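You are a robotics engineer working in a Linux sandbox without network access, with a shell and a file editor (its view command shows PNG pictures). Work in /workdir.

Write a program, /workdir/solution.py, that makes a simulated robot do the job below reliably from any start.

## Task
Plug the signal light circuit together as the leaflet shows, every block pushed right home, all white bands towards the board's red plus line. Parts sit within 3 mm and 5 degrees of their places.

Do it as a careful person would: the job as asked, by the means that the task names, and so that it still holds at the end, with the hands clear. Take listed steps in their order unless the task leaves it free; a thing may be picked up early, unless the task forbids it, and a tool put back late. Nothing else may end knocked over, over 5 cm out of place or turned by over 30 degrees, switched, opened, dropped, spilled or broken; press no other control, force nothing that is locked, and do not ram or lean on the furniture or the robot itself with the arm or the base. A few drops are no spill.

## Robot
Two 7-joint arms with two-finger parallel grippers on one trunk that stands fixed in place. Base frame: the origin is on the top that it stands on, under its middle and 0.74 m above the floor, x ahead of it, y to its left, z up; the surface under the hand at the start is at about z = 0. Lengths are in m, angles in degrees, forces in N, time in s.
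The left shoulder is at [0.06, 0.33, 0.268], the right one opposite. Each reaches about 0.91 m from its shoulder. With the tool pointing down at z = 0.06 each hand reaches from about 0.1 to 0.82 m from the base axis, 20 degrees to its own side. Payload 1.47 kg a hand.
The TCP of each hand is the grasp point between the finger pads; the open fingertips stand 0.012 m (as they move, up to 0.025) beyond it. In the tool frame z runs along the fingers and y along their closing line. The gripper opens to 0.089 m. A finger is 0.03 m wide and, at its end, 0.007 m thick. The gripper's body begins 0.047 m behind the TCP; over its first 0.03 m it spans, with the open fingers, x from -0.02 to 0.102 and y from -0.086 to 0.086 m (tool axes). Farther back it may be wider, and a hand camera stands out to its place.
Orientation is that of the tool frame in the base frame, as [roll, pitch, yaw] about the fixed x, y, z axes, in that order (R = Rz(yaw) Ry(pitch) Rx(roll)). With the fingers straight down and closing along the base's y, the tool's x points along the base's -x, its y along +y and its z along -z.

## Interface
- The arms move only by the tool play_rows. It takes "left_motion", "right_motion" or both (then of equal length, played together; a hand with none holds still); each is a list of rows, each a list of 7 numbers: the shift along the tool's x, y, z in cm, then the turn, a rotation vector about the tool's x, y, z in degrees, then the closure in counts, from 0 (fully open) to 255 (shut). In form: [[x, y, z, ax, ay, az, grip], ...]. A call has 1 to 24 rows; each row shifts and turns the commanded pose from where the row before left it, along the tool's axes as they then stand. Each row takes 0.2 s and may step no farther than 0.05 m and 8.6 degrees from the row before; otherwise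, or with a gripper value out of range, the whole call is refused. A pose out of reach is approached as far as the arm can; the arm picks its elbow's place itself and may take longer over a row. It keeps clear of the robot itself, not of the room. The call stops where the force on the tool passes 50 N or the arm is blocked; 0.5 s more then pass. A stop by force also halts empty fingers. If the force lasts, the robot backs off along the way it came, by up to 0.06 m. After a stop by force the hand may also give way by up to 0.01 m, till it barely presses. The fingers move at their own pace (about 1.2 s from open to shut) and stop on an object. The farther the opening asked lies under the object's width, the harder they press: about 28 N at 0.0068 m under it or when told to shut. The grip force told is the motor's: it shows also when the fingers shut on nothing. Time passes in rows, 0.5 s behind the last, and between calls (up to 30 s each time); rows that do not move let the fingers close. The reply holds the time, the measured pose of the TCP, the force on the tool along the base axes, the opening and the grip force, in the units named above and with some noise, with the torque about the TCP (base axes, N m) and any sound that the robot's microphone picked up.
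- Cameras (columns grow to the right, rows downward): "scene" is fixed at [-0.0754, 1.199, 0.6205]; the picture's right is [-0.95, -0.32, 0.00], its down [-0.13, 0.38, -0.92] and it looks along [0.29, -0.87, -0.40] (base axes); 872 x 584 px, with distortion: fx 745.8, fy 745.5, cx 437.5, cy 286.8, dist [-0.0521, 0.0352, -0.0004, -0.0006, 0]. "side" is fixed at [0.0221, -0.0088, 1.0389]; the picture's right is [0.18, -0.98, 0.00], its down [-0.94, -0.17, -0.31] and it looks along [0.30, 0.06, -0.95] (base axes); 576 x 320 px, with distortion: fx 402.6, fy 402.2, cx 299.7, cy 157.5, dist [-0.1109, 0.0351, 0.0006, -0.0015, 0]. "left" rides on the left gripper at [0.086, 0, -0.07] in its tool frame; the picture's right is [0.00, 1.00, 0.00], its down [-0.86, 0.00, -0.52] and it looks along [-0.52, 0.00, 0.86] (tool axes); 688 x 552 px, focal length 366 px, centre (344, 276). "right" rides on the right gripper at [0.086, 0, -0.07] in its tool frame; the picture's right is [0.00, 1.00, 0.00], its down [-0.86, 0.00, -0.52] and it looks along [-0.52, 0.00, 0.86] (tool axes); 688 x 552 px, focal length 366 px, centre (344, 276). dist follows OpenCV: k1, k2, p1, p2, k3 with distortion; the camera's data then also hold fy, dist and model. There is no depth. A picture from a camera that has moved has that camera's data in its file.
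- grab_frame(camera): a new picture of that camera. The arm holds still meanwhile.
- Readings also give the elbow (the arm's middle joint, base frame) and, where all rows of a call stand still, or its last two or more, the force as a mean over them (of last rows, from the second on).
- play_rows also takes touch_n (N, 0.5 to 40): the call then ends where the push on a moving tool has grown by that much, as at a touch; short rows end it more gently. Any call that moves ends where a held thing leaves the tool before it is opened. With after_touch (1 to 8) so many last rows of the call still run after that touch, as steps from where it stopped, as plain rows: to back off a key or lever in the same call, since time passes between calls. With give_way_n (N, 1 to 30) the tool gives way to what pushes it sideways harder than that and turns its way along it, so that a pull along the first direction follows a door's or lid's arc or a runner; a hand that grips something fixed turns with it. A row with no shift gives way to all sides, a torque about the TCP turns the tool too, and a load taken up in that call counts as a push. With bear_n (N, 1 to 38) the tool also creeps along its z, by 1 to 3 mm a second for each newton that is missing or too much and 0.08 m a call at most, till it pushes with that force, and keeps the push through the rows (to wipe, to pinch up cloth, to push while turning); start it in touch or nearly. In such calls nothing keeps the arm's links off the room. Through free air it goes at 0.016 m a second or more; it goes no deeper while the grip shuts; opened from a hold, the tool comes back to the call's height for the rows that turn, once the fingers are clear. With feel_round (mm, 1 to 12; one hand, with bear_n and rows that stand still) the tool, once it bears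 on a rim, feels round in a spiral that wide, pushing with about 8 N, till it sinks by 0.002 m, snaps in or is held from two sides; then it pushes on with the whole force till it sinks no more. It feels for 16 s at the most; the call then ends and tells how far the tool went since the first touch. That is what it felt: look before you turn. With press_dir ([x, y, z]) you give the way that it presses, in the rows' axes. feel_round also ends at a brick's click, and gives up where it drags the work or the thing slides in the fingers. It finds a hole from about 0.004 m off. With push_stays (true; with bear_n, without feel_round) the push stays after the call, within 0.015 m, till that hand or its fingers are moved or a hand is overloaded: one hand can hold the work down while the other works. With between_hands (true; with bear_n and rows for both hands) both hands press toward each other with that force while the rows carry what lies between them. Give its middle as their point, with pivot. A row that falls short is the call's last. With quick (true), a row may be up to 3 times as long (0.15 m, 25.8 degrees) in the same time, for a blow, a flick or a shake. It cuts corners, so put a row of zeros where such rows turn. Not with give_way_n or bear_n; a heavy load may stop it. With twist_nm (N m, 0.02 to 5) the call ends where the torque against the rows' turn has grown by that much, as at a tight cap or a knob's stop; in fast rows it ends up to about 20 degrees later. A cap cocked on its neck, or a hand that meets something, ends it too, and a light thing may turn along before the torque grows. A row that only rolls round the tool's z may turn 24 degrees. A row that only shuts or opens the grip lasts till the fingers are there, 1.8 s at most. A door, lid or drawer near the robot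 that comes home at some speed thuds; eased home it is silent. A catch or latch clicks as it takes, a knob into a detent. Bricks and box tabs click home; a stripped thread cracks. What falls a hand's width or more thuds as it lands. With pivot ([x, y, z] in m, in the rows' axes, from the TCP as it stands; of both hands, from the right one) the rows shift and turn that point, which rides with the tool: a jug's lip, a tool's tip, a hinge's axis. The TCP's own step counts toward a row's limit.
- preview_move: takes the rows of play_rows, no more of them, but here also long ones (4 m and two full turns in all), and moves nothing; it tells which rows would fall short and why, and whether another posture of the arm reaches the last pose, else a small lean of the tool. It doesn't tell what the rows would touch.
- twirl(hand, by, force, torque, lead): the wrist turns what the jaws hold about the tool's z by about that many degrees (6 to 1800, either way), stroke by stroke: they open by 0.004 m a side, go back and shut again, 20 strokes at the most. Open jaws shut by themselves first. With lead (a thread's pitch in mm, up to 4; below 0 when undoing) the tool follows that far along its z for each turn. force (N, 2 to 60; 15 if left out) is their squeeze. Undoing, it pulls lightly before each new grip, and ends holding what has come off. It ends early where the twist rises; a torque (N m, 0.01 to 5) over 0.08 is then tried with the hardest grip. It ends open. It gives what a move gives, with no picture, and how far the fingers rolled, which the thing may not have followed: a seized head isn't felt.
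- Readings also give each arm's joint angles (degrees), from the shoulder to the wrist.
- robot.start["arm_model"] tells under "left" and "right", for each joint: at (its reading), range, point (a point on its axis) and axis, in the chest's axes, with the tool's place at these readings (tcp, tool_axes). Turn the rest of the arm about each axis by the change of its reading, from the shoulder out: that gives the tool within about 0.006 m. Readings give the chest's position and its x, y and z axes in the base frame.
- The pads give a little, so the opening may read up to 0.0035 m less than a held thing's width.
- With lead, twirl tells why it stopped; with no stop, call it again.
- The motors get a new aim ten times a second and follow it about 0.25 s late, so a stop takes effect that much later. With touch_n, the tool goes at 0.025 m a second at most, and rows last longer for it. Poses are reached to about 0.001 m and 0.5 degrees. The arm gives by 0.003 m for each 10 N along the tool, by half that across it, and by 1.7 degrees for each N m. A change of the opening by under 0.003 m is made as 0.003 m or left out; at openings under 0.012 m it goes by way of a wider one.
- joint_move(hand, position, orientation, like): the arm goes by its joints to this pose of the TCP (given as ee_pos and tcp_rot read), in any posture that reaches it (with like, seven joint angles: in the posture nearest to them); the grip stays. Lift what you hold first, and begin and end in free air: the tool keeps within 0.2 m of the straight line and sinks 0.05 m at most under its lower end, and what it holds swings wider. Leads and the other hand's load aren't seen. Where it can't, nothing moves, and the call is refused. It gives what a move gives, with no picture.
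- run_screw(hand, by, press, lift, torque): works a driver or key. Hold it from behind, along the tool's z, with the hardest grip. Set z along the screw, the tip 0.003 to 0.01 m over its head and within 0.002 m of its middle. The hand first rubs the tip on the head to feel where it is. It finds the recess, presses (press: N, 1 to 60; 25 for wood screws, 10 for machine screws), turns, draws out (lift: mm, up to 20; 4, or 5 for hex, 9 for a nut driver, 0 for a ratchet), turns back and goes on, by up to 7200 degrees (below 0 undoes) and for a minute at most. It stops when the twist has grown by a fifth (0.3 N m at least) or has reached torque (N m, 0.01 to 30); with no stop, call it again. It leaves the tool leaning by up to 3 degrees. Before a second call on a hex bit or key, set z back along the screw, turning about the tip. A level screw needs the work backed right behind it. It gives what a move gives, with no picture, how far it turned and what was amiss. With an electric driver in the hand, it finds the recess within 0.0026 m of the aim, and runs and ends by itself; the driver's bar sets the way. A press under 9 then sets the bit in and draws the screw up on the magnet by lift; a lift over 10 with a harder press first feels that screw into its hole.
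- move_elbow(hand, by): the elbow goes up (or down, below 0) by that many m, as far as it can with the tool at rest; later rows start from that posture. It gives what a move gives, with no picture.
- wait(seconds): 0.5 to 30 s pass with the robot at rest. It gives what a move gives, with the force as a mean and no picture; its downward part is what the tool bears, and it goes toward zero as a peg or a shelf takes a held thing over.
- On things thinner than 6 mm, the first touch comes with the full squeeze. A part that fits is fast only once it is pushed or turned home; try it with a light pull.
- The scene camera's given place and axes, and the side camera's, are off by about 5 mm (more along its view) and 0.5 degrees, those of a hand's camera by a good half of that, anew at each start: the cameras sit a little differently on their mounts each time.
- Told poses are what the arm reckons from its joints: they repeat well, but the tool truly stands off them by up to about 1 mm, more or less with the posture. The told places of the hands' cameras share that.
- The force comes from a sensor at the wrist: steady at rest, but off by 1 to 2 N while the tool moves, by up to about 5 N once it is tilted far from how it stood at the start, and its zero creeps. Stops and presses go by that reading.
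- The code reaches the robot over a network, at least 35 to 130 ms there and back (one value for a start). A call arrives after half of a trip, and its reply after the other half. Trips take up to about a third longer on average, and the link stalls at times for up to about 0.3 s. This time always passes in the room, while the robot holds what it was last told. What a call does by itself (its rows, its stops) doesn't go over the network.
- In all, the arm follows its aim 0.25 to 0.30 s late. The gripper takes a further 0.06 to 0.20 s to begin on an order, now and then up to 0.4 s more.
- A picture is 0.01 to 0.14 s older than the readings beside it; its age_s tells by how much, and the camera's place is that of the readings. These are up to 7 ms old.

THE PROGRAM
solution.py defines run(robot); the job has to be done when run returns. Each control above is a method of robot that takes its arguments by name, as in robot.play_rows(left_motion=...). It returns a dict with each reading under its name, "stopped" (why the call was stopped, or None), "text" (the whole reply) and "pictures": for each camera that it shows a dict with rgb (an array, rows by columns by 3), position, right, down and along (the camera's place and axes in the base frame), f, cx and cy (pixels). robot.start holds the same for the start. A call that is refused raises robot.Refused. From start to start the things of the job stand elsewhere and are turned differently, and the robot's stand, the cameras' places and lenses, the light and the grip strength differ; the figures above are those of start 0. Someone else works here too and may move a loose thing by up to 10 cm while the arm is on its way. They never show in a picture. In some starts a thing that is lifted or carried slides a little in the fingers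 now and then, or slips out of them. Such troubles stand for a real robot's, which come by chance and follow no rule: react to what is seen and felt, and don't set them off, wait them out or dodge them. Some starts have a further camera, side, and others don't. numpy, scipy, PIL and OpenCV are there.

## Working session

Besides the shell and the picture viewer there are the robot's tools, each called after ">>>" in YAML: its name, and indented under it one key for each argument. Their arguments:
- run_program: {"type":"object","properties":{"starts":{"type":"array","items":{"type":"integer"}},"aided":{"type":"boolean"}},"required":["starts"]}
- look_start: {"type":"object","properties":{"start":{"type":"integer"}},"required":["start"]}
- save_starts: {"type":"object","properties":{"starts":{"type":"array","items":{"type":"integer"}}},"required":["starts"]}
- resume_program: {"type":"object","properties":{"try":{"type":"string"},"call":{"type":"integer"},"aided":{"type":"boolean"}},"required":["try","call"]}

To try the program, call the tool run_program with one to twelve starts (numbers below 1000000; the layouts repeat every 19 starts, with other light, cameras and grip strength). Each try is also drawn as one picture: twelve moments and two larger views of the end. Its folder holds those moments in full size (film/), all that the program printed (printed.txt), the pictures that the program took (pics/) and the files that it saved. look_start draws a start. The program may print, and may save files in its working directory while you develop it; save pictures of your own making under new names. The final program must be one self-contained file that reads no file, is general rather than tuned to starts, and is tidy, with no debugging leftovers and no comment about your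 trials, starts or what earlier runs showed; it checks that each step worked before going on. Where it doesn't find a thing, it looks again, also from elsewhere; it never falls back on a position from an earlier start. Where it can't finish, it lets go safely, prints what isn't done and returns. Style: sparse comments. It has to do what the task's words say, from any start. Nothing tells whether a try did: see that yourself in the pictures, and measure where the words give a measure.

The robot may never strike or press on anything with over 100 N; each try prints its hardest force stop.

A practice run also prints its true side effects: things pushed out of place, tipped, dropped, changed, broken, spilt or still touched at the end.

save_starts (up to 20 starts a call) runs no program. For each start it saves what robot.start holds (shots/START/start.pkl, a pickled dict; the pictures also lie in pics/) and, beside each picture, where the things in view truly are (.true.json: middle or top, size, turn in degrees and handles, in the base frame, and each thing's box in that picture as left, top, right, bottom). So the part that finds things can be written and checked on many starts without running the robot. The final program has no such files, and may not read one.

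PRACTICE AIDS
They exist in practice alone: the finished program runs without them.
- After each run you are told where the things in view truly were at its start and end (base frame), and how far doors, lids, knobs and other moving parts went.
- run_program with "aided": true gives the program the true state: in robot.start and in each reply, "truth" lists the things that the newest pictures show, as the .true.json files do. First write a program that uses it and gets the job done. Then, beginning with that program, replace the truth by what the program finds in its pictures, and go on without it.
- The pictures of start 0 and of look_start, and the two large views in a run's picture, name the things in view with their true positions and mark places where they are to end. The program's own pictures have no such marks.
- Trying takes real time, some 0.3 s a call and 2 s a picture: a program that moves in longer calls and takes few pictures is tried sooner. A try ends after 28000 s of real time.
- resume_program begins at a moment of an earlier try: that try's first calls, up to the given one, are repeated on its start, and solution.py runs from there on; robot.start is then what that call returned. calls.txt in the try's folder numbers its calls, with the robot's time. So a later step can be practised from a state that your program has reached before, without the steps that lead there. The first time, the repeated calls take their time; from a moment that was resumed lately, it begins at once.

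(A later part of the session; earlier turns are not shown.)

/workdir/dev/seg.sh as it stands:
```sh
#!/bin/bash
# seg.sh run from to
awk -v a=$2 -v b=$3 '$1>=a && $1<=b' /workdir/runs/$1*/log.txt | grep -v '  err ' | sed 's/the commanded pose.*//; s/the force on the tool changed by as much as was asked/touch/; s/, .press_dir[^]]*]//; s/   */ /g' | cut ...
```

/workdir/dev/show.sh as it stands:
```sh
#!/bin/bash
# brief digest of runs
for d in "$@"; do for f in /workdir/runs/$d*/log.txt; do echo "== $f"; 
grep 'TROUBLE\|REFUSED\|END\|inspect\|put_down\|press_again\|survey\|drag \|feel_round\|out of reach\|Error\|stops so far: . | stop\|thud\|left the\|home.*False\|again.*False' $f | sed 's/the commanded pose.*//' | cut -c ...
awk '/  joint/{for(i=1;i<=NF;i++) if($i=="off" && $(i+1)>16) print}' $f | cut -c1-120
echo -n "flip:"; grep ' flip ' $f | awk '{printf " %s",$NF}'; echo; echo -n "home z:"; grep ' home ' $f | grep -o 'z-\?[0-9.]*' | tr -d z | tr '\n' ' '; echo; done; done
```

```bash
cd /workdir; ls runs | tail -12; W=170 dev/show.sh 028 | grep -v '^$' | head -150
```

```text
027_start130
027_start131
028_start132
028_start133
028_start134
028_start135
028_start136
028_start137
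028_start138
028_start141
028_start143
028_start146
== /workdir/runs/028_start132/log.txt
   2    2.5 survey green light 
 190  314.3 drag left resistor None c0.9 at [ 0.1119 -0.207   0.0105]
 238  395.8 drag left yellow button None c0.1 at [ 0.2019 -0.0889  0.0105]
 300  503.4   rows left 2 [0. 0. 0. 0. 0. 0.] 255 {'bear_n': 20, 'feel_round': 5, 'press_dir': [-8.190896438079792e-07, 4.0738486610224595e-33, 0.999999999999664]} -> [0.
 367  610.8 END real 851
  42   57.7   joint right [0.216 0.072 0.145] [ 69  -1   0 133   0  48  69] off 39.0 0.0888 
flip: 0.313 0.299 0.292 0.170
home z:0.1 0.3 -0.3 -0.5 -1.8 -0.5 -0.5 -0.9 -0.9 0.6 -1.1 -0.4 -0.3 -1.2 -1.2 -0.1 -1.0 -0.4 0.4 -0.3 -0.6 -0.0 0.1 -0.8 
== /workdir/runs/028_start133/log.txt
   2    3.3 survey green light 
 111  184.2   rows right 3 [0. 0. 3. 0. 0. 0.] 129 {'touch_n': 6} -> [0.2065, 0.3267, 0.0382] [-0.3, -0.2, -0.2] 0.0435 right hand out of reach, approached as far as the 
 111  184.2 TROUBLE take the right hand's goal is out of reach
 113  189.4 drag right red light None c0.5 at [0.2116 0.3374 0.0105]
 295  484.5 drag right link None c0.2 at [ 0.3607 -0.2208  0.0105]
 382  627.5 END real 835
flip: 0.276 0.118 0.117 0.112 0.111 0.113 0.199
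home z:-0.4 -1.0 -0.7 0.6 -0.6 -1.1 -0.6 -1.7 -0.9 -0.3 -0.5 -1.2 -0.2 -1.1 -0.6 -0.2 -1.2 -0.5 -0.3 0.0 -0.4 0.3 -0.1 -0.6 
== /workdir/runs/028_start134/log.txt
   2    2.5 survey green light 
  84  134.3 drag right green button None c0.8 at [0.1724 0.256  0.0105]
 235  391.5   rows right 2 [0. 0. 0. 0. 0. 0.] 255 {'bear_n': 20, 'feel_round': 5, 'press_dir': [0.011556129878292581, -5.1250055484809664e-17, 0.9999332257017138]} -> [0
 289  477.7 TROUBLE plug the board is not where it was
 290  479.1 survey yellow button 
 431  708.5 END real 1028
flip: 0.250 0.117 0.112 0.169
home z:-0.1 -1.6 -0.1 -1.2 -0.9 -2.0 -0.1 -1.3 2.2 -0.6 -1.2 -1.4 -0.5 -0.8 -0.6 0.4 -0.7 -0.4 -0.9 0.2 0.5 -0.7 -0.2 -0.6 
== /workdir/runs/028_start135/log.txt
   2    2.4 survey green light 
 258  421.2 drag left fuse None c1.1 at [0.2784 0.3512 0.0105]
 331  546.0 END real 765
flip: 0.295 0.311 0.118 0.240
home z:0.6 -0.5 1.7 -0.9 -0.1 1.5 -0.8 -0.4 -0.8 -1.0 0.1 -2.2 -0.5 -1.0 0.2 -0.2 -1.2 -0.2 0.2 0.0 -0.5 -0.3 -0.4 -0.5 
== /workdir/runs/028_start136/log.txt
   2    2.4 survey green light 
  61  101.6   rows right 2 [0. 0. 0. 0. 0. 0.] 255 {'bear_n': 20, 'feel_round': 5, 'press_dir': [0.001747897263025421, -3.4690351736620943e-20, 0.9999984724264124]} -> [0
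  83  136.0 drag right green button None c0.7 at [0.1689 0.2692 0.0105]
 308  510.4 drag left battery None c0.2 at [ 0.2295 -0.297   0.0105]
 365  608.8 END real 803
flip: 0.269 0.117 0.292 0.137 0.147 0.171
home z:-0.2 -0.9 -0.5 -0.5 -1.2 -1.6 -0.8 -1.8 -1.3 0.2 -0.3 -1.1 -0.2 -0.9 -1.1 0.3 -1.0 -0.5 -0.5 -0.3 -0.8 -0.3 -0.3 -0.7 
== /workdir/runs/028_start137/log.txt
   2    2.5 survey green light 
  59   97.9 TROUBLE take the left hand did not get hold of the green light
  61  103.5 survey green light 
 100  163.4 REFUSED joint_move it found no way there; nothing moved
 101  163.4 REFUSED joint_move it found no way there; nothing moved
 102  163.4 REFUSED joint_move it found no way there; nothing moved
 104  166.5 REFUSED joint_move it found no way there; nothing moved
 149  239.4 drag left green button None c1.0 at [0.1561 0.3127 0.0105]
 168  276.1   rows right 3 [0. 0. 3. 0. 0. 0.] 117 {'touch_n': 6} -> [0.1971, 0.355, 0.043] [-0.4, -0.5, 0.2] 0.048 right hand out of reach, approached as far as the arm 
 168  276.1 TROUBLE take the right hand's goal is out of reach
 208  342.7 drag right red light None c0.2 at [0.2219 0.2567 0.0105]
 274  452.6 drag right red button None c0.2 at [ 0.3577 -0.311   0.0105]
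 406  665.7   rows right 2 [0. 0. 0. 0. 0. 0.] 255 {'bear_n': 20, 'feel_round': 5, 'press_dir': [0.0017462484788721348, 4.428956136507831e-20, 0.9999984753069627]} -> [0.
 445  722.5 drag left battery None c1.0 at [ 0.1785 -0.2933  0.0105]
 465  758.5   rows left 3 [ 0. -0.  3.  0.  0.  0.] 117 {'touch_n': 6} -> [0.1922, -0.3082, 0.035] [-1.3, 0.2, 0.6] 0.0484 left hand out of reach, approached as far as th
 465  758.5 TROUBLE take the left hand's goal is out of reach
 513  836.6 END real 1134
  43   59.2   joint right [0.318 0.02  0.145] [ 54   0   0 132   0  48  54] off 21.0 0.0888 
  46   63.8   joint right [0.348 0.003 0.145] [ 49   1   0 131   0  49 -71] off 19.0 0.0888 
 511  835.5   joint left [0.343 0.002 0.145] [-16  -1  65 132   2  48 168] off 34.0 0.046 
flip: 0.115 0.107 0.176 0.177 0.116 0.289 0.158 0.156 0.156 0.193
home z:1.2 -1.0 -1.0 0.4 -0.8 -0.5 -1.9 -1.3 -0.6 -0.6 -0.7 -0.7 0.3 -0.5 -0.6 0.1 -0.8 -0.4 0.4 -0.2 -0.5 -0.1 -0.1 -0.5 
== /workdir/runs/028_start138/log.txt
   2    2.8 survey green light 
  46   59.8 drag right green light None c0.2 at [ 0.449  -0.189   0.0105]
 124  197.3 drag right red light None c0.7 at [0.196  0.2881 0.0105]
 223  361.5 drag left resistor None c0.1 at [ 0.2124 -0.1411  0.0105]
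 244  397.2   rows right 8 [ -2.82   0.   -10.53   0.     0.     0.  ] 255 {} -> [0.2003, -0.1394, 0.1222] [-0.1, -0.2, -0.1] 0.0 stopped in row 7 (right hand): the held 
 245  398.3 survey resistor 
 324  520.7 drag right link None c0.2 at [ 0.379  -0.2646  0.0105]
 345  559.5 REFUSED joint_move it found no way there; nothing moved
 437  705.5 END real 995
flip: 0.180 0.185 0.117 0.117 0.116 0.128 0.290 0.134
home z:-0.0 -1.5 -0.9 -0.4 -1.0 -1.1 0.2 0.2 0.7 -1.5 0.1 -2.2 -0.4 -0.9 -0.5 -0.3 -0.6 -1.0 -0.9 0.0 0.2 -0.2 -0.5 -0.4 
== /workdir/runs/028_start141/log.txt
   2    2.5 survey green light 
  46   59.3 drag right green light None c0.3 at [ 0.3951 -0.2414  0.0105]
 214  341.5 drag left resistor None c0.6 at [ 0.1633 -0.2327  0.0105]
 349  573.8   rows left 8 [ -2.92  -0.   -10.91   0.     0.     0.  ] 255 {} -> [0.1871, -0.3463, 0.0398] [0.2, 0.0, -0.7] 0.0797 left hand out of reach, approached as fa
 350  578.4 put_down left
 406  670.4 END real 940
flip: 0.146 0.180 0.111 0.117 0.254 0.171 0.213 0.123
home z:0.3 -0.3 0.3 0.5 0.3 -0.7 -0.9 -0.9 -0.6 -0.0 -0.1 0.5 0.3 0.6 -0.9 0.3 -0.7 -1.3 0.3 0.1 -0.3 -0.7 0.6 -1.4 
== /workdir/runs/028_start143/log.txt
   2    2.8 survey green light 
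 286  464.4 TROUBLE take the left hand met something
 288  469.5 survey battery 
 322  521.4 TROUBLE take the left hand met something
 324  526.5 survey battery 
 352  556.7 drag left battery None c0.1 at [ 0.2184 -0.201   0.0105]
 413  659.3 END real 925
flip: 0.312 0.307 0.121 0.144 0.152 0.174 0.194 0.148
home z:0.0 -0.7 -0.5 0.0 -0.8 -1.3 -1.4 -1.5 -1.2 -0.2 -0.8 -1.0 -0.4 -0.9 -1.0 0.1 -1.0 -1.1 -1.2 -0.3 -1.9 0.1 0.0 -1.1 
== /workdir/runs/028_start146/log.txt
   2    2.4 survey green light 
 328  524.1 END real 711
  42   53.5   joint right [0.313 0.021 0.145] [ 54  -1   0 132   0  48  54] off 27.0 0.0888 
  45   57.9   joint right [0.343 0.003 0.145] [ 50   0   0 131   0  48 -70] off 25.0 0.0888 
flip: 0.316 0.117 0.285 0.186
home z:-0.4 -0.9 0.3 -0.4 -1.4 -0.7 -0.1 -0.7 -1.8 -0.1 0.2 -1.0 0.0 -0.8 -0.3 0.1 -1.2 -0.5 -0.4 -0.6 -0.6 -0.0 0.0 -0.1 
```

```bash
cd /workdir; echo ---134; dev/seg.sh 028_start134 225 295; echo; ls runs/028_start134; cat runs/028_start134/printed.txt
```

```text
---134
 228 375.5 hold right [45, 46] [-0. 0.2 0.3 -0.7 -0. -0. ] e0.47 b0.55 m0.55 s1.33
 228 375.5 plug right 
 229 377.6 joint left [0.397 0.253 0.279] [ 13 -39 -1 147 0 57 94] off 0.0 0.046 
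 230 381.2 joint right [0.33 0.061 0.141] [ 55 7 0 124 1 49 135] off 4.0 0.0208 
 232 382.3 hold right [47] [ 0. 0. 0.1 -0. 0. -0. ] e0.52 b0.78 m0.78 s0.67
 232 382.3 board 47 True [-0. -0.1 0. 0. 0. -0. ]
 233 385.8 rows right 3 [ 0.09 0. 6.36 0. -0. 0.02] 255 {'touch_n': 6} -> [0.3301, 0.0609, 0.0773] [0.0, 0.0, 0.0] 0.0208 
 233 385.8 push_home right 
 234 387.9 rows right 13 [ 0.04 -0. 3.7 0. 0. 0. ] 255 {'touch_n': 22} -> [0.3304, 0.0614, 0.0704] [0.1, -0.1, 0.1] 0.0208 stopped in row 8 (right hand): touch; 
 235 391.5 rows right 2 [0. 0. 0. 0. 0. 0.] 255 {'bear_n': 20, 'feel_round': 5} -> [0.3305, 0.061, 0.0568] [-0.2, -0.5, 0.8] 0.0208 the right tool went since the first touch: [-0.0002, 0.0, -0.0102] | heard: snap | stopped in row 
 236 392.7 rows right 1 [0. 0. 0. 0. 0. 0.] 171 {} -> [0.3306, 0.0609, 0.0568] [0.1, -0.3, 0.2] 0.0288 
 237 394.3 rows right 5 [-0.01 0. -6.79 0. 0. 0. ] 171 {} -> [0.3311, 0.0613, 0.1254] [0.1, 0.0, 0.3] 0.0288 
 239 395.4 home [48] yellow light True z-0.1 e0.61 b0.83 m0.83 s1.00
 239 395.4 take left resistor pass c2.2 at [ 0.1474 -0.19 0.0105]
 240 397.4 rows left 1 [0. 0. 0. 0. 0. 0.] 117 {} -> [0.397, 0.2536, 0.2789] [-0.2, -0.7, -0.3] 0.0488 
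 241 399.4 joint right [0.296 0.102 0.227] [ 54 -1 8 121 -2 53 132] off 2.0 0.0288 
 242 401.8 joint right [ 0.214 -0.066 0.647] [ 48 -41 9 95 -3 84 135] off 0.0 0.0288 
 243 404.6 joint left [ 0.152 -0.183 0.125] [ 80 16 0 114 0 50 135] off 1.0 0.0488 
 245 405.7 again 49 resistor True [ 0. 0. -0.4 0.4 0. -0. ] e0.57 b0.97 m0.42 s1.00
 246 410.0 rows left 3 [ 0.04 -0. 6.69 0. 0. 0.44] 117 {'touch_n': 6} -> [0.1523, -0.1823, 0.0576] [0.2, -0.3, -0.2] 0.0488 
 247 411.9 rows left 3 [0. 0. 3. 0. 0. 0.] 117 {'touch_n': 6} -> [0.1525, -0.1825, 0.0278] [0.0, -0.5, -0.2] 0.0488 
 248 413.3 rows left 1 [0. 0. 0. 0. 0. 0.] 255 {} -> [0.1525, -0.1825, 0.028] [0.1, -0.5, 0.2] 0.036 
 249 415.5 rows left 8 [ -0. 0. -10.87 0. 0. 0. ] 255 {} -> [0.1526, -0.1821, 0.1364] [0.3, -0.4, -0.3] 0.036 
 249 415.5 hand_over left 
 250 416.7 rows right 1 [0. 0. 0. 0. 0. 0.] 160 {} -> [0.2133, -0.0665, 0.6462] [1.2, 0.0, 0.4] 0.0328 
 251 418.7 joint left [0.32 0.011 0.234] [ 45 -27 -6 153 58 37 87] off 0.0 0.036 
 252 421.4 joint right [ 0.222 -0.03 0.378] [ 40 -32 12 122 13 84 85] off 2.0 0.0328 
 253 423.8 joint right [ 0.32 -0.074 0.294] [ 35 -40 -8 153 44 53 4] off 1.0 0.0328 
 257 426.1 hold left [50, 51] [-0.4 0. 0.1 0. 1.3 -0. ] e0.55 b0.77 m0.61 s1.68
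 258 428.8 rows right 2 [-0.01 0.16 4.46 1.36 0.14 -0.16] 160 {'touch_n': 6} -> [0.32, -0.0429, 0.2616] [0.9, 0.9, 0.9] 0.0328 
 259 430.6 rows right 3 [-0. -0. 3. 0. 0. 0.] 160 {'touch_n': 6} -> [0.3201, -0.0213, 0.241] [1.0, 0.6, 0.8] 0.0328 
 260 432.0 rows right 1 [0. 0. 0. 0. 0. 0.] 255 {} -> [0.3201, -0.0216, 0.2407] [1.0, -0.2, 0.8] 0.0212 
 261 433.3 rows left 1 [0. 0. 0. 0. 0. 0.] 123 {} -> [0.3199, 0.0105, 0.234] [-0.3, -0.8, -0.6] 0.046 
 262 436.7 rows left 7 [ 0. 0. -7. 0. 0. 0.] 123 {'touch_n': 10} -> [0.3199, 0.0598, 0.2832] [-0.4, -0.7, -0.7] 0.046 
 266 439.0 hold right [52, 53] [ 0. 0.2 -0.2 0.5 -0. -0. ] e0.43 b0.72 m0.52 s1.42
 266 439.0 plug right 
 267 441.2 joint left [0.406 0.293 0.294] [ 13 -42 -9 147 0 56 94] off 0.0 0.046 
 268 443.4 joint right [0.339 0.011 0.142] [ 51 1 0 130 -1 49 -48] off 3.0 0.0208 
 270 444.5 hold right [54] [ 0. -0. -0. 0. -0. -0.] e0.36 b0.72 m0.70 s0.70
 270 444.5 board 54 True [0.2 0.1 0. 0. 0. 0.1]
 271 448.0 rows right 3 [ 0.09 0.02 6.36 -0. -0. -0.07] 255 {'touch_n': 6} -> [0.3389, 0.0109, 0.079] [0.0, -0.1, -0.1] 0.0208 
 271 448.0 push_home right 
 272 450.8 rows right 13 [0.04 0. 3.73 0. 0. 0. ] 255 {'touch_n': 22} -> [0.3389, 0.0114, 0.0576] [-0.1, -0.3, 1.0] 0.0208 heard: snap | stopped in row 11 (right hand): touch; 
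 273 452.4 rows right 1 [0. 0. 0. 0. 0. 0.] 171 {} -> [0.3389, 0.0114, 0.0575] [0.1, -0.3, 0.1] 0.0288 
 274 454.8 rows right 5 [-0.07 -0. -6.72 0. 0. 0. ] 171 {} -> [0.3392, 0.011, 0.1235] [0.0, -0.2, -0.1] 0.0288 
 276 455.9 home [55] resistor True z-1.3 e0.45 b0.83 m0.65 s1.00
 276 455.9 take left yellow button plug c0.5 at [ 0.2966 -0.1878 0.033 ]
 277 457.9 rows left 1 [0. 0. 0. 0. 0. 0.] 160 {} -> [0.4057, 0.2931, 0.2946] [-0.4, -0.6, 0.1] 0.0328 
 278 459.4 joint right [0.271 0.056 0.333] [ 48 -22 12 126 3 58 -46] off 1.0 0.0288 
 279 461.5 joint right [ 0.235 -0.066 0.693] [ 45 -47 6 104 3 65 -48] off 1.0 0.0288 
 280 464.4 joint left [ 0.297 -0.188 0.125] [ 64 25 1 101 -1 54 74] off 0.0 0.0328 
 282 465.5 again 56 yellow button True [-0.2 -0.2 0. 0. 0. 0.1] e0.59 b0.63 m0.91 s1.00
 283 468.9 rows left 2 [ 0.02 0.02 4.37 0. 0. -0.11] 160 {'touch_n': 6} -> [0.2965, -0.1878, 0.0812] [0.1, -0.4, 0.0] 0.0328 
 284 470.7 rows left 4 [-0. 0. 3. 0. 0. 0.] 160 {'touch_n': 6} -> [0.2968, -0.1883, 0.0513] [-0.1, -0.6, 0.0] 0.0328 
 285 472.2 rows left 1 [0. 0. 0. 0. 0. 0.] 255 {} -> [0.2967, -0.1881, 0.0511] [-0.2, -0.2, 0.1] 0.0208 
 286 474.2 rows left 7 [ 0. 0. -9.09 0. 0. 0. ] 255 {} -> [0.2968, -0.1882, 0.1422] [0.0, -0.4, -0.4] 0.0208 
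 286 474.2 plug left 
 287 476.6 joint left [ 0.348 -0.04 0.142] [ 52 6 0 125 0 49 152] off 1.0 0.0208 
 289 477.7 hold left [57] [-0. -0. 0.1 0. -0. 0. ] e0.67 b0.77 m0.58 s0.70
 289 477.7 board 57 False [ 0. -0. 0. 0. 0. 0.]
 289 477.7 TROUBLE plug the board is not where it was
 289 477.7 recover
 290 479.1 survey yellow button 
 291 485.7 joint left [0.255 0.1 0.221] [ 42 -24 0 140 11 75 -142] off 1.0 0.0208 
 294 488.3 joint left [0.255 0.32 0.221] [ 34 -49 -26 152 -14 89 -159] off 1.0 0.0208 

calls.txt
film
film.png
log.txt
pics
printed.txt
solution.py
views.pkl
Starting afresh: the board is not where it was.
The circuit is complete.
```

```bash
cd /workdir; echo ---143; dev/seg.sh 028_start143 278 290;  dev/seg.sh 028_start143 314 356; echo ---141; dev/seg.sh 028_start141 340 372; echo ---138; dev/seg.sh 028_start138 232 246
```

```text
---143
 278 453.6 rows left 5 [-0.01 0. -6.79 0. 0. 0. ] 171 {} -> [0.3352, 0.1658, 0.1249] [-0.3, 0.1, 0.0] 0.0288 
 280 454.7 home [54] fuse True z-0.8 e0.37 b0.80 m0.80 s1.00
 280 454.7 take left battery pass c2.7 at [ 0.2183 -0.201 0.0105]
 281 456.3 rows left 1 [0. 0. 0. 0. 0. 0.] 137 {} -> [0.3349, 0.1654, 0.1246] [-0.2, 0.0, 0.2] 0.0408 
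 282 458.1 joint left [ 0.218 -0.195 0.125] [ 73 21 1 107 0 52 -18] off 1.0 0.0408 
 284 459.1 flip battery 0.144
 284 459.1 again 55 battery True [ 0. 0.6 -0.2 -0.7 0. -0. ] e0.49 b0.84 m0.84 s1.00
 285 462.6 rows left 3 [ 0.02 -0.08 6.69 0. -0. 0.7 ] 137 {'touch_n': 6} -> [0.219, -0.1951, 0.0571] [-0.4, 0.0, 0.4] 0.0408 
 286 464.4 rows left 3 [0. 0. 3. 0. 0. 0.] 137 {'touch_n': 6} -> [0.2192, -0.1952, 0.0382] [-0.4, 0.2, 0.5] 0.0408 stopped in row 3 (left hand): touch; 
 286 464.4 TROUBLE take the left hand met something
 286 464.4 recover
 288 469.5 rows left 6 [-0. 0. -8.65 0. 0. 0. ] 137 {'touch_n': 25} -> [0.2192, -0.1959, 0.1251] [-0.3, -0.3, 0.3] 0.0408 
 288 469.5 survey battery 
 289 471.1 rows left 1 [0. 0. 0. 0. 0. 0.] 0 {} -> [0.2191, -0.1959, 0.1249] [-0.2, -0.2, 0.2] 0.0888 
 290 474.3 joint left [0.256 0.1 0.22 ] [ 42 -24 0 140 11 75 -142] off 0.0 0.0888 
 315 503.7 board 56 True [-1.1 0.2 0. 0. 0. 0. ]
 315 503.7 take left battery pass c2.8 at [ 0.2183 -0.201 0.0105]
 316 510.5 rows left 1 [0. 0. 0. 0. 0. 0.] 137 {} -> [0.3269, 0.123, 0.2664] [-0.4, 0.2, 0.1] 0.0413 
 317 512.3 joint left [ 0.2 -0.059 0.285] [ 66 -23 8 134 -10 56 -112] off 0.0 0.0413 
 318 515.0 joint left [ 0.218 -0.214 0.126] [ 77 36 -2 82 -3 77 -16] off 1.0 0.0413 
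 320 516.0 flip battery 0.152
 320 516.0 again 64 battery True [0. 1.1 0.4 0.1 0. 0. ] e0.43 b0.84 m0.91 s1.00
 321 519.5 rows left 3 [ 1.72 -0.11 6.59 -0.03 0. -0.13] 137 {'touch_n': 6} -> [0.2193, -0.2132, 0.0573] [-0.3, 0.2, 0.2] 0.0413 
 322 521.4 rows left 3 [0. 0. 3. 0. 0. 0.] 137 {'touch_n': 6} -> [0.219, -0.2075, 0.0386] [-0.9, 1.3, 1.4] 0.0413 stopped in row 3 (left hand): touch; 
 322 521.4 TROUBLE take the left hand met something
 322 521.4 recover
 324 526.5 rows left 6 [-2.27 0. -8.48 0. 0. 0. ] 137 {'touch_n': 25} -> [0.2188, -0.2077, 0.1258] [-0.2, 0.2, 0.2] 0.0413 
 324 526.5 survey battery 
 325 527.9 rows left 1 [0. 0. 0. 0. 0. 0.] 0 {} -> [0.2189, -0.2078, 0.1258] [-0.1, 0.1, 0.2] 0.0888 
 326 530.4 joint left [0.221 0.011 0.234] [ 55 -15 5 130 6 73 -99] off 1.0 0.0888 
 327 532.0 joint left [0.256 0.1 0.22 ] [ 42 -24 0 140 11 75 -142] off 0.0 0.0888 
 330 534.6 joint left [0.256 0.32 0.22 ] [ 35 -49 -26 152 -14 89 -159] off 0.0 0.0888 
 333 537.3 joint left [0.416 0.32 0.22 ] [ 60 -16 -54 126 -11 79 -168] off 2.0 0.0888 
 336 540.6 joint right [ 0.283 -0.088 0.263] [ 41 -18 3 128 4 82 -154] off 1.0 0.0888 
 337 542.4 joint left [0.416 0.1 0.22 ] [ 35 2 -7 114 8 77 -154] off 7.0 0.0888 
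 340 545.4 joint right [ 0.255 -0.1 0.22 ] [ 42 -24 0 140 11 75 -142] off 0.0 0.0888 
 343 548.0 joint right [ 0.255 -0.32 0.22 ] [ 32 -48 -24 152 -13 88 -160] off 0.0 0.0888 
 346 550.7 joint right [ 0.415 -0.32 0.22 ] [ 59 -16 -54 126 -11 79 -168] off 2.0 0.0888 
 349 553.1 joint left [0.301 0.165 0.266] [ 39 -18 -8 127 4 91 -154] off 0.0 0.0888 
 350 555.6 joint right [ 0.415 -0.1 0.22 ] [ 35 2 -7 114 8 77 -154] off 10.0 0.0888 
 352 556.7 board 65 True [-0.5 0.2 0. 0. 0. 0.1]
 352 556.7 drag left battery None c0.1 at [ 0.2184 -0.201 0.0105]
 353 565.6 rows left 1 [0. 0. 0. 0. 0. 0.] 255 {} -> [0.3011, 0.1645, 0.2664] [-0.2, 0.2, 0.1] 0.0 
 354 567.8 joint right [ 0.229 -0.023 0.295] [ 57 -19 3 124 2 82 -166] off 0.0 0.0888 
 355 570.3 joint right [ 0.257 -0.13 0.695] [ 49 -34 -1 78 -3 97 -154] off 0.0 0.0888 
 356 572.0 joint left [ 0.218 -0.201 0.125] [ 74 22 -1 105 0 52 -109] off 3.0 0.0 
---141
 340 557.3 rows left 1 [0. 0. 0. 0. 0. 0.] 4 {} -> [0.2529, 0.1445, 0.6191] [0.2, 0.2, -0.2] 0.0881 
 341 560.0 joint right [ 0.537 -0.199 0.297] [ 22 -14 -7 129 2 40 146] off 2.0 0.0288 
 342 561.8 joint left [0.113 0.074 0.271] [ 68 -26 1 133 9 93 119] off 3.0 0.0881 
 343 564.0 joint left [ 0.193 -0.341 0.126] [ 72 43 4 75 13 56 111] off 2.0 0.0881 
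 345 565.1 flip battery 0.171
 345 565.1 again 67 battery True [ 0. -0.4 -0.5 -1.2 0. -0. ] e0.50 b0.95 m0.89 s0.93
 346 569.0 rows left 3 [2.04 0.07 7.55 0.31 0. 1.16] 4 {'touch_n': 6} -> [0.1928, -0.341, 0.0479] [0.4, 0.2, 0.0] 0.0881 
 347 570.9 rows left 3 [-0. 0. 3. 0. 0. 0.] 4 {'touch_n': 6} -> [0.1873, -0.346, 0.0192] [0.2, 0.0, 0.3] 0.0881 
 348 572.8 rows left 1 [0. 0. 0. 0. 0. 0.] 255 {} -> [0.1871, -0.3464, 0.02] [-0.1, 0.2, 2.7] 0.0797 
 349 573.8 rows left 8 [ -2.92 -0. -10.91 0. 0. 0. ] 255 {} -> [0.1871, -0.3463, 0.0398] [0.2, 0.0, -0.7] 0.0797 left hand out of reach, approached as far as the arm can: row 2 (row 2: the arm would meet the robot's body; short by
 350 578.4 rows left 11 [ 0.2 3.01 -9.59 0. -0. 0.02] 255 {'touch_n': 10} -> [0.2271, -0.3511, 0.1321] [-0.1, -0.1, -0.7] 0.0797 
 350 578.4 put_down left
 351 580.6 joint right [ 0.488 -0.078 0.274] [ 29 -5 3 119 -4 55 146] off 2.0 0.0288 
 352 582.5 joint left [ 0.178 -0.199 0.161] [ 74 13 0 115 17 46 105] off 3.0 0.0797 
 353 583.4 joint left [ 0.134 -0.181 0.132] [ 76 11 2 123 19 39 109] off 3.0 0.0797 
 354 588.9 rows left 12 [ 2.93 0. 10.87 0. 0. 0. ] 255 {'touch_n': 4} -> [0.1344, -0.1812, 0.0198] [0.6, -0.1, 0.9] 0.0797 stopped in row 12 (left hand): touch; 
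 355 590.2 rows left 1 [0. 0. 0. 0. 0. 0.] 7 {} -> [0.1334, -0.1813, 0.02] [0.1, -0.1, 0.2] 0.0859 
 356 592.4 rows left 8 [ -2.77 -0. -10.27 0. 0. 0. ] 7 {} -> [0.1338, -0.1815, 0.1265] [0.4, -0.2, -0.2] 0.0859 
 358 593.5 flip battery 0.213
 358 593.5 again 68 battery True [ 0. -0.6 0.2 0.5 0. 0. ] e0.54 b0.93 m0.92 s1.00
 358 593.5 take left battery pass c2.1 at [ 0.143 -0.194 0.0107]
 359 595.5 rows left 1 [0. 0. 0. 0. 0. 0.] 117 {} -> [0.1336, -0.1816, 0.1262] [0.2, -0.2, -0.2] 0.048 
 360 597.9 joint right [ 0.373 -0.157 0.287] [ 27 -34 4 141 -2 61 153] off 2.0 0.0288 
 361 599.1 joint right [ 0.263 -0.012 0.536] [ 35 -46 20 121 -4 60 155] off 3.0 0.0288 
 362 601.6 joint right [ 0.229 -0.055 0.917] [ 48 -33 5 78 2 44 146] off 0.0 0.0288 
 363 603.8 joint left [ 0.143 -0.194 0.125] [ 81 18 0 111 0 50 36] off 2.0 0.048 
 365 604.9 flip battery 0.123
 365 604.9 again 69 battery True [ 0. -0.1 -0.5 0.4 0. 0. ] e0.50 b0.50 m0.19 s1.00
 366 608.4 rows left 3 [ 0.05 0.01 6.67 -0. 0. -0.43] 117 {'touch_n': 6} -> [0.1436, -0.1941, 0.0575] [0.3, 0.0, 0.1] 0.048 
 367 610.3 rows left 3 [0. 0. 3. 0. 0. 0.] 117 {'touch_n': 6} -> [0.1439, -0.1945, 0.0279] [0.3, -0.3, -0.1] 0.048 
 368 611.7 rows left 1 [0. 0. 0. 0. 0. 0.] 255 {} -> [0.1439, -0.1944, 0.0279] [0.2, 0.0, 0.3] 0.0365 
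 369 614.0 rows left 8 [ -0. 0. -11.25 0. 0. 0. ] 255 {} -> [0.1435, -0.1945, 0.1414] [0.5, 0.0, -0.8] 0.0365 
 369 614.0 hand_over left 
 370 615.9 rows right 1 [0. 0. 0. 0. 0. 0.] 160 {} -> [0.2292, -0.0553, 0.917] [0.1, -0.6, 0.2] 0.0329 
 371 618.1 joint left [0.32 0.006 0.238] [ 50 -27 -10 153 56 35 89] off 1.0 0.0365 
 372 621.5 joint right [0.168 0.027 0.521] [ 52 -45 8 123 24 63 21] off 1.0 0.0329 
---138
 232 379.1 rows left 6 [ 0. -0.06 -7.94 0. 0. 0. ] 255 {} -> [0.1987, -0.1428, 0.1196] [0.5, 0.3, -0.1] 0.0 
 234 380.2 again 48 resistor True [ 0. 1.9 1.7 -0.6 0. 0. ] e0.57 b0.99 m0.48 s1.00
 234 380.2 take right resistor pass c2.0 at [ 0.2007 -0.1428 0.0105]
 235 382.9 rows right 1 [0. 0. 0. 0. 0. 0.] 117 {} -> [0.4575, -0.0758, 0.2425] [-0.1, -0.1, -0.1] 0.0479 
 236 384.3 joint left [ 0.289 -0.002 0.185] [ 54 -9 6 134 -9 56 -102] off 1.0 0.0 
 237 385.9 joint left [0.46 0.19 0.244] [ 18 -12 3 128 -5 60 -98] off 1.0 0.0 
 238 387.4 joint right [ 0.199 -0.133 0.126] [ 61 -28 1 160 -10 61 -31] off 2.0 0.0479 
 240 388.5 again 49 resistor True [ 0. -0.1 -0.4 0. 0. -0. ] e0.53 b0.97 m0.50 s1.00
 241 392.1 rows right 3 [ 1.79 -0.01 6.49 0.01 0. 0.04] 117 {'touch_n': 6} -> [0.1989, -0.1322, 0.0591] [0.1, -0.2, 0.2] 0.0479 
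 242 393.9 rows right 3 [-0. -0. 3. 0. 0. 0.] 117 {'touch_n': 6} -> [0.2005, -0.1402, 0.0302] [0.0, -0.2, 0.2] 0.0479 
 243 395.2 rows right 1 [0. 0. 0. 0. 0. 0.] 255 {} -> [0.2004, -0.1402, 0.0303] [0.0, -0.2, 0.3] 0.036 
 244 397.2 rows right 8 [ -2.82 0. -10.53 0. 0. 0. ] 255 {} -> [0.2003, -0.1394, 0.1222] [-0.1, -0.2, -0.1] 0.0 stopped in row 7 (right hand): the held thing left the tool; 
 244 397.2 recover
 245 398.3 survey resistor 
 246 400.4 rows left 1 [0. 0. 0. 0. 0. 0.] 0 {} -> [0.4607, 0.1902, 0.2447] [0.3, 0.2, 0.0] 0.0887 
```

```bash
cd /workdir; grep ' home ' runs/028_start134/log.txt | cut -c1-120; grep -n 'red light' runs/028_start134/log.txt | cut -c1-140 | head -20
```

```text
  64  100.5  home [16] green light True z-0.1 e0.58 b0.86 m0.86 s1.00
  84  134.3  home [19] resistor True z-1.6 e0.59 b0.83 m0.66 s0.96
 131  219.3  home [28] green button True z-0.1 e0.69 b0.83 m0.85 s1.00
 168  279.9  home [35] red light True z-1.2 e0.58 b0.91 m0.91 s1.00
 185  308.2  home [38] resistor True z-0.9 e0.62 b0.81 m0.67 s1.00
 203  336.8  home [41] red button True z-2.0 e0.72 b0.83 m0.95 s0.96
 239  395.4  home [48] yellow light True z-0.1 e0.61 b0.83 m0.83 s1.00
 276  455.9  home [55] resistor True z-1.3 e0.45 b0.83 m0.65 s1.00
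 327  536.3  home [67] yellow button True z2.2 e0.72 b0.86 m0.79 s1.00
 347  573.1  home [70] link True z-0.6 e0.51 b0.96 m0.96 s0.97
 383  627.9  home [77] fuse True z-1.2 e0.51 b0.96 m0.96 s1.00
 421  691.8  home [84] battery True z-1.4 e0.54 b0.73 m0.78 s0.97
 431  708.5  home [85, 86, 87] green light True z-0.5 e0.57 b0.88 m0.88 s3.00
 431  708.5  home [85, 86, 87] resistor True z-0.8 e0.57 b0.83 m0.62 s3.00
 431  708.5  home [85, 86, 87] green button True z-0.6 e0.59 b0.84 m0.94 s2.98
 431  708.5  home [85, 86, 87] red light True z0.4 e0.57 b0.86 m0.86 s2.95
 431  708.5  home [85, 86, 87] resistor True z-0.7 e0.48 b0.86 m0.61 s3.00
 431  708.5  home [85, 86, 87] red button True z-0.4 e0.56 b0.86 m0.95 s2.96
 431  708.5  home [85, 86, 87] yellow light True z-0.9 e0.51 b0.70 m0.70 s1.72
 431  708.5  home [85, 86, 87] resistor True z0.2 e0.36 b0.87 m0.60 s2.15
 431  708.5  home [85, 86, 87] yellow button True z0.5 e0.60 b0.92 m0.90 s1.97
 431  708.5  home [85, 86, 87] link True z-0.7 e0.51 b0.70 m0.70 s1.85
 431  708.5  home [85, 86, 87] fuse True z-0.2 e0.44 b0.79 m0.79 s2.67
 431  708.5  home [85, 86, 87] battery True z-0.6 e0.52 b0.57 m0.83 s1.85
127: 131  219.3 take right red light pass c1.8 at [0.1738 0.164  0.0105]
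132: 137  229.3  flip red light 0.117
133: 137  229.3  again 29 red light True [ 0.  -0.  -0.1 -0.2 -0.  -0. ] e0.62 b0.86 m0.86 s1.00
168: 168  279.9  home [35] red light True z-1.2 e0.58 b0.91 m0.91 s1.00
461: 431  708.5  home [85, 86, 87] red light True z0.4 e0.57 b0.86 m0.86 s2.95
```

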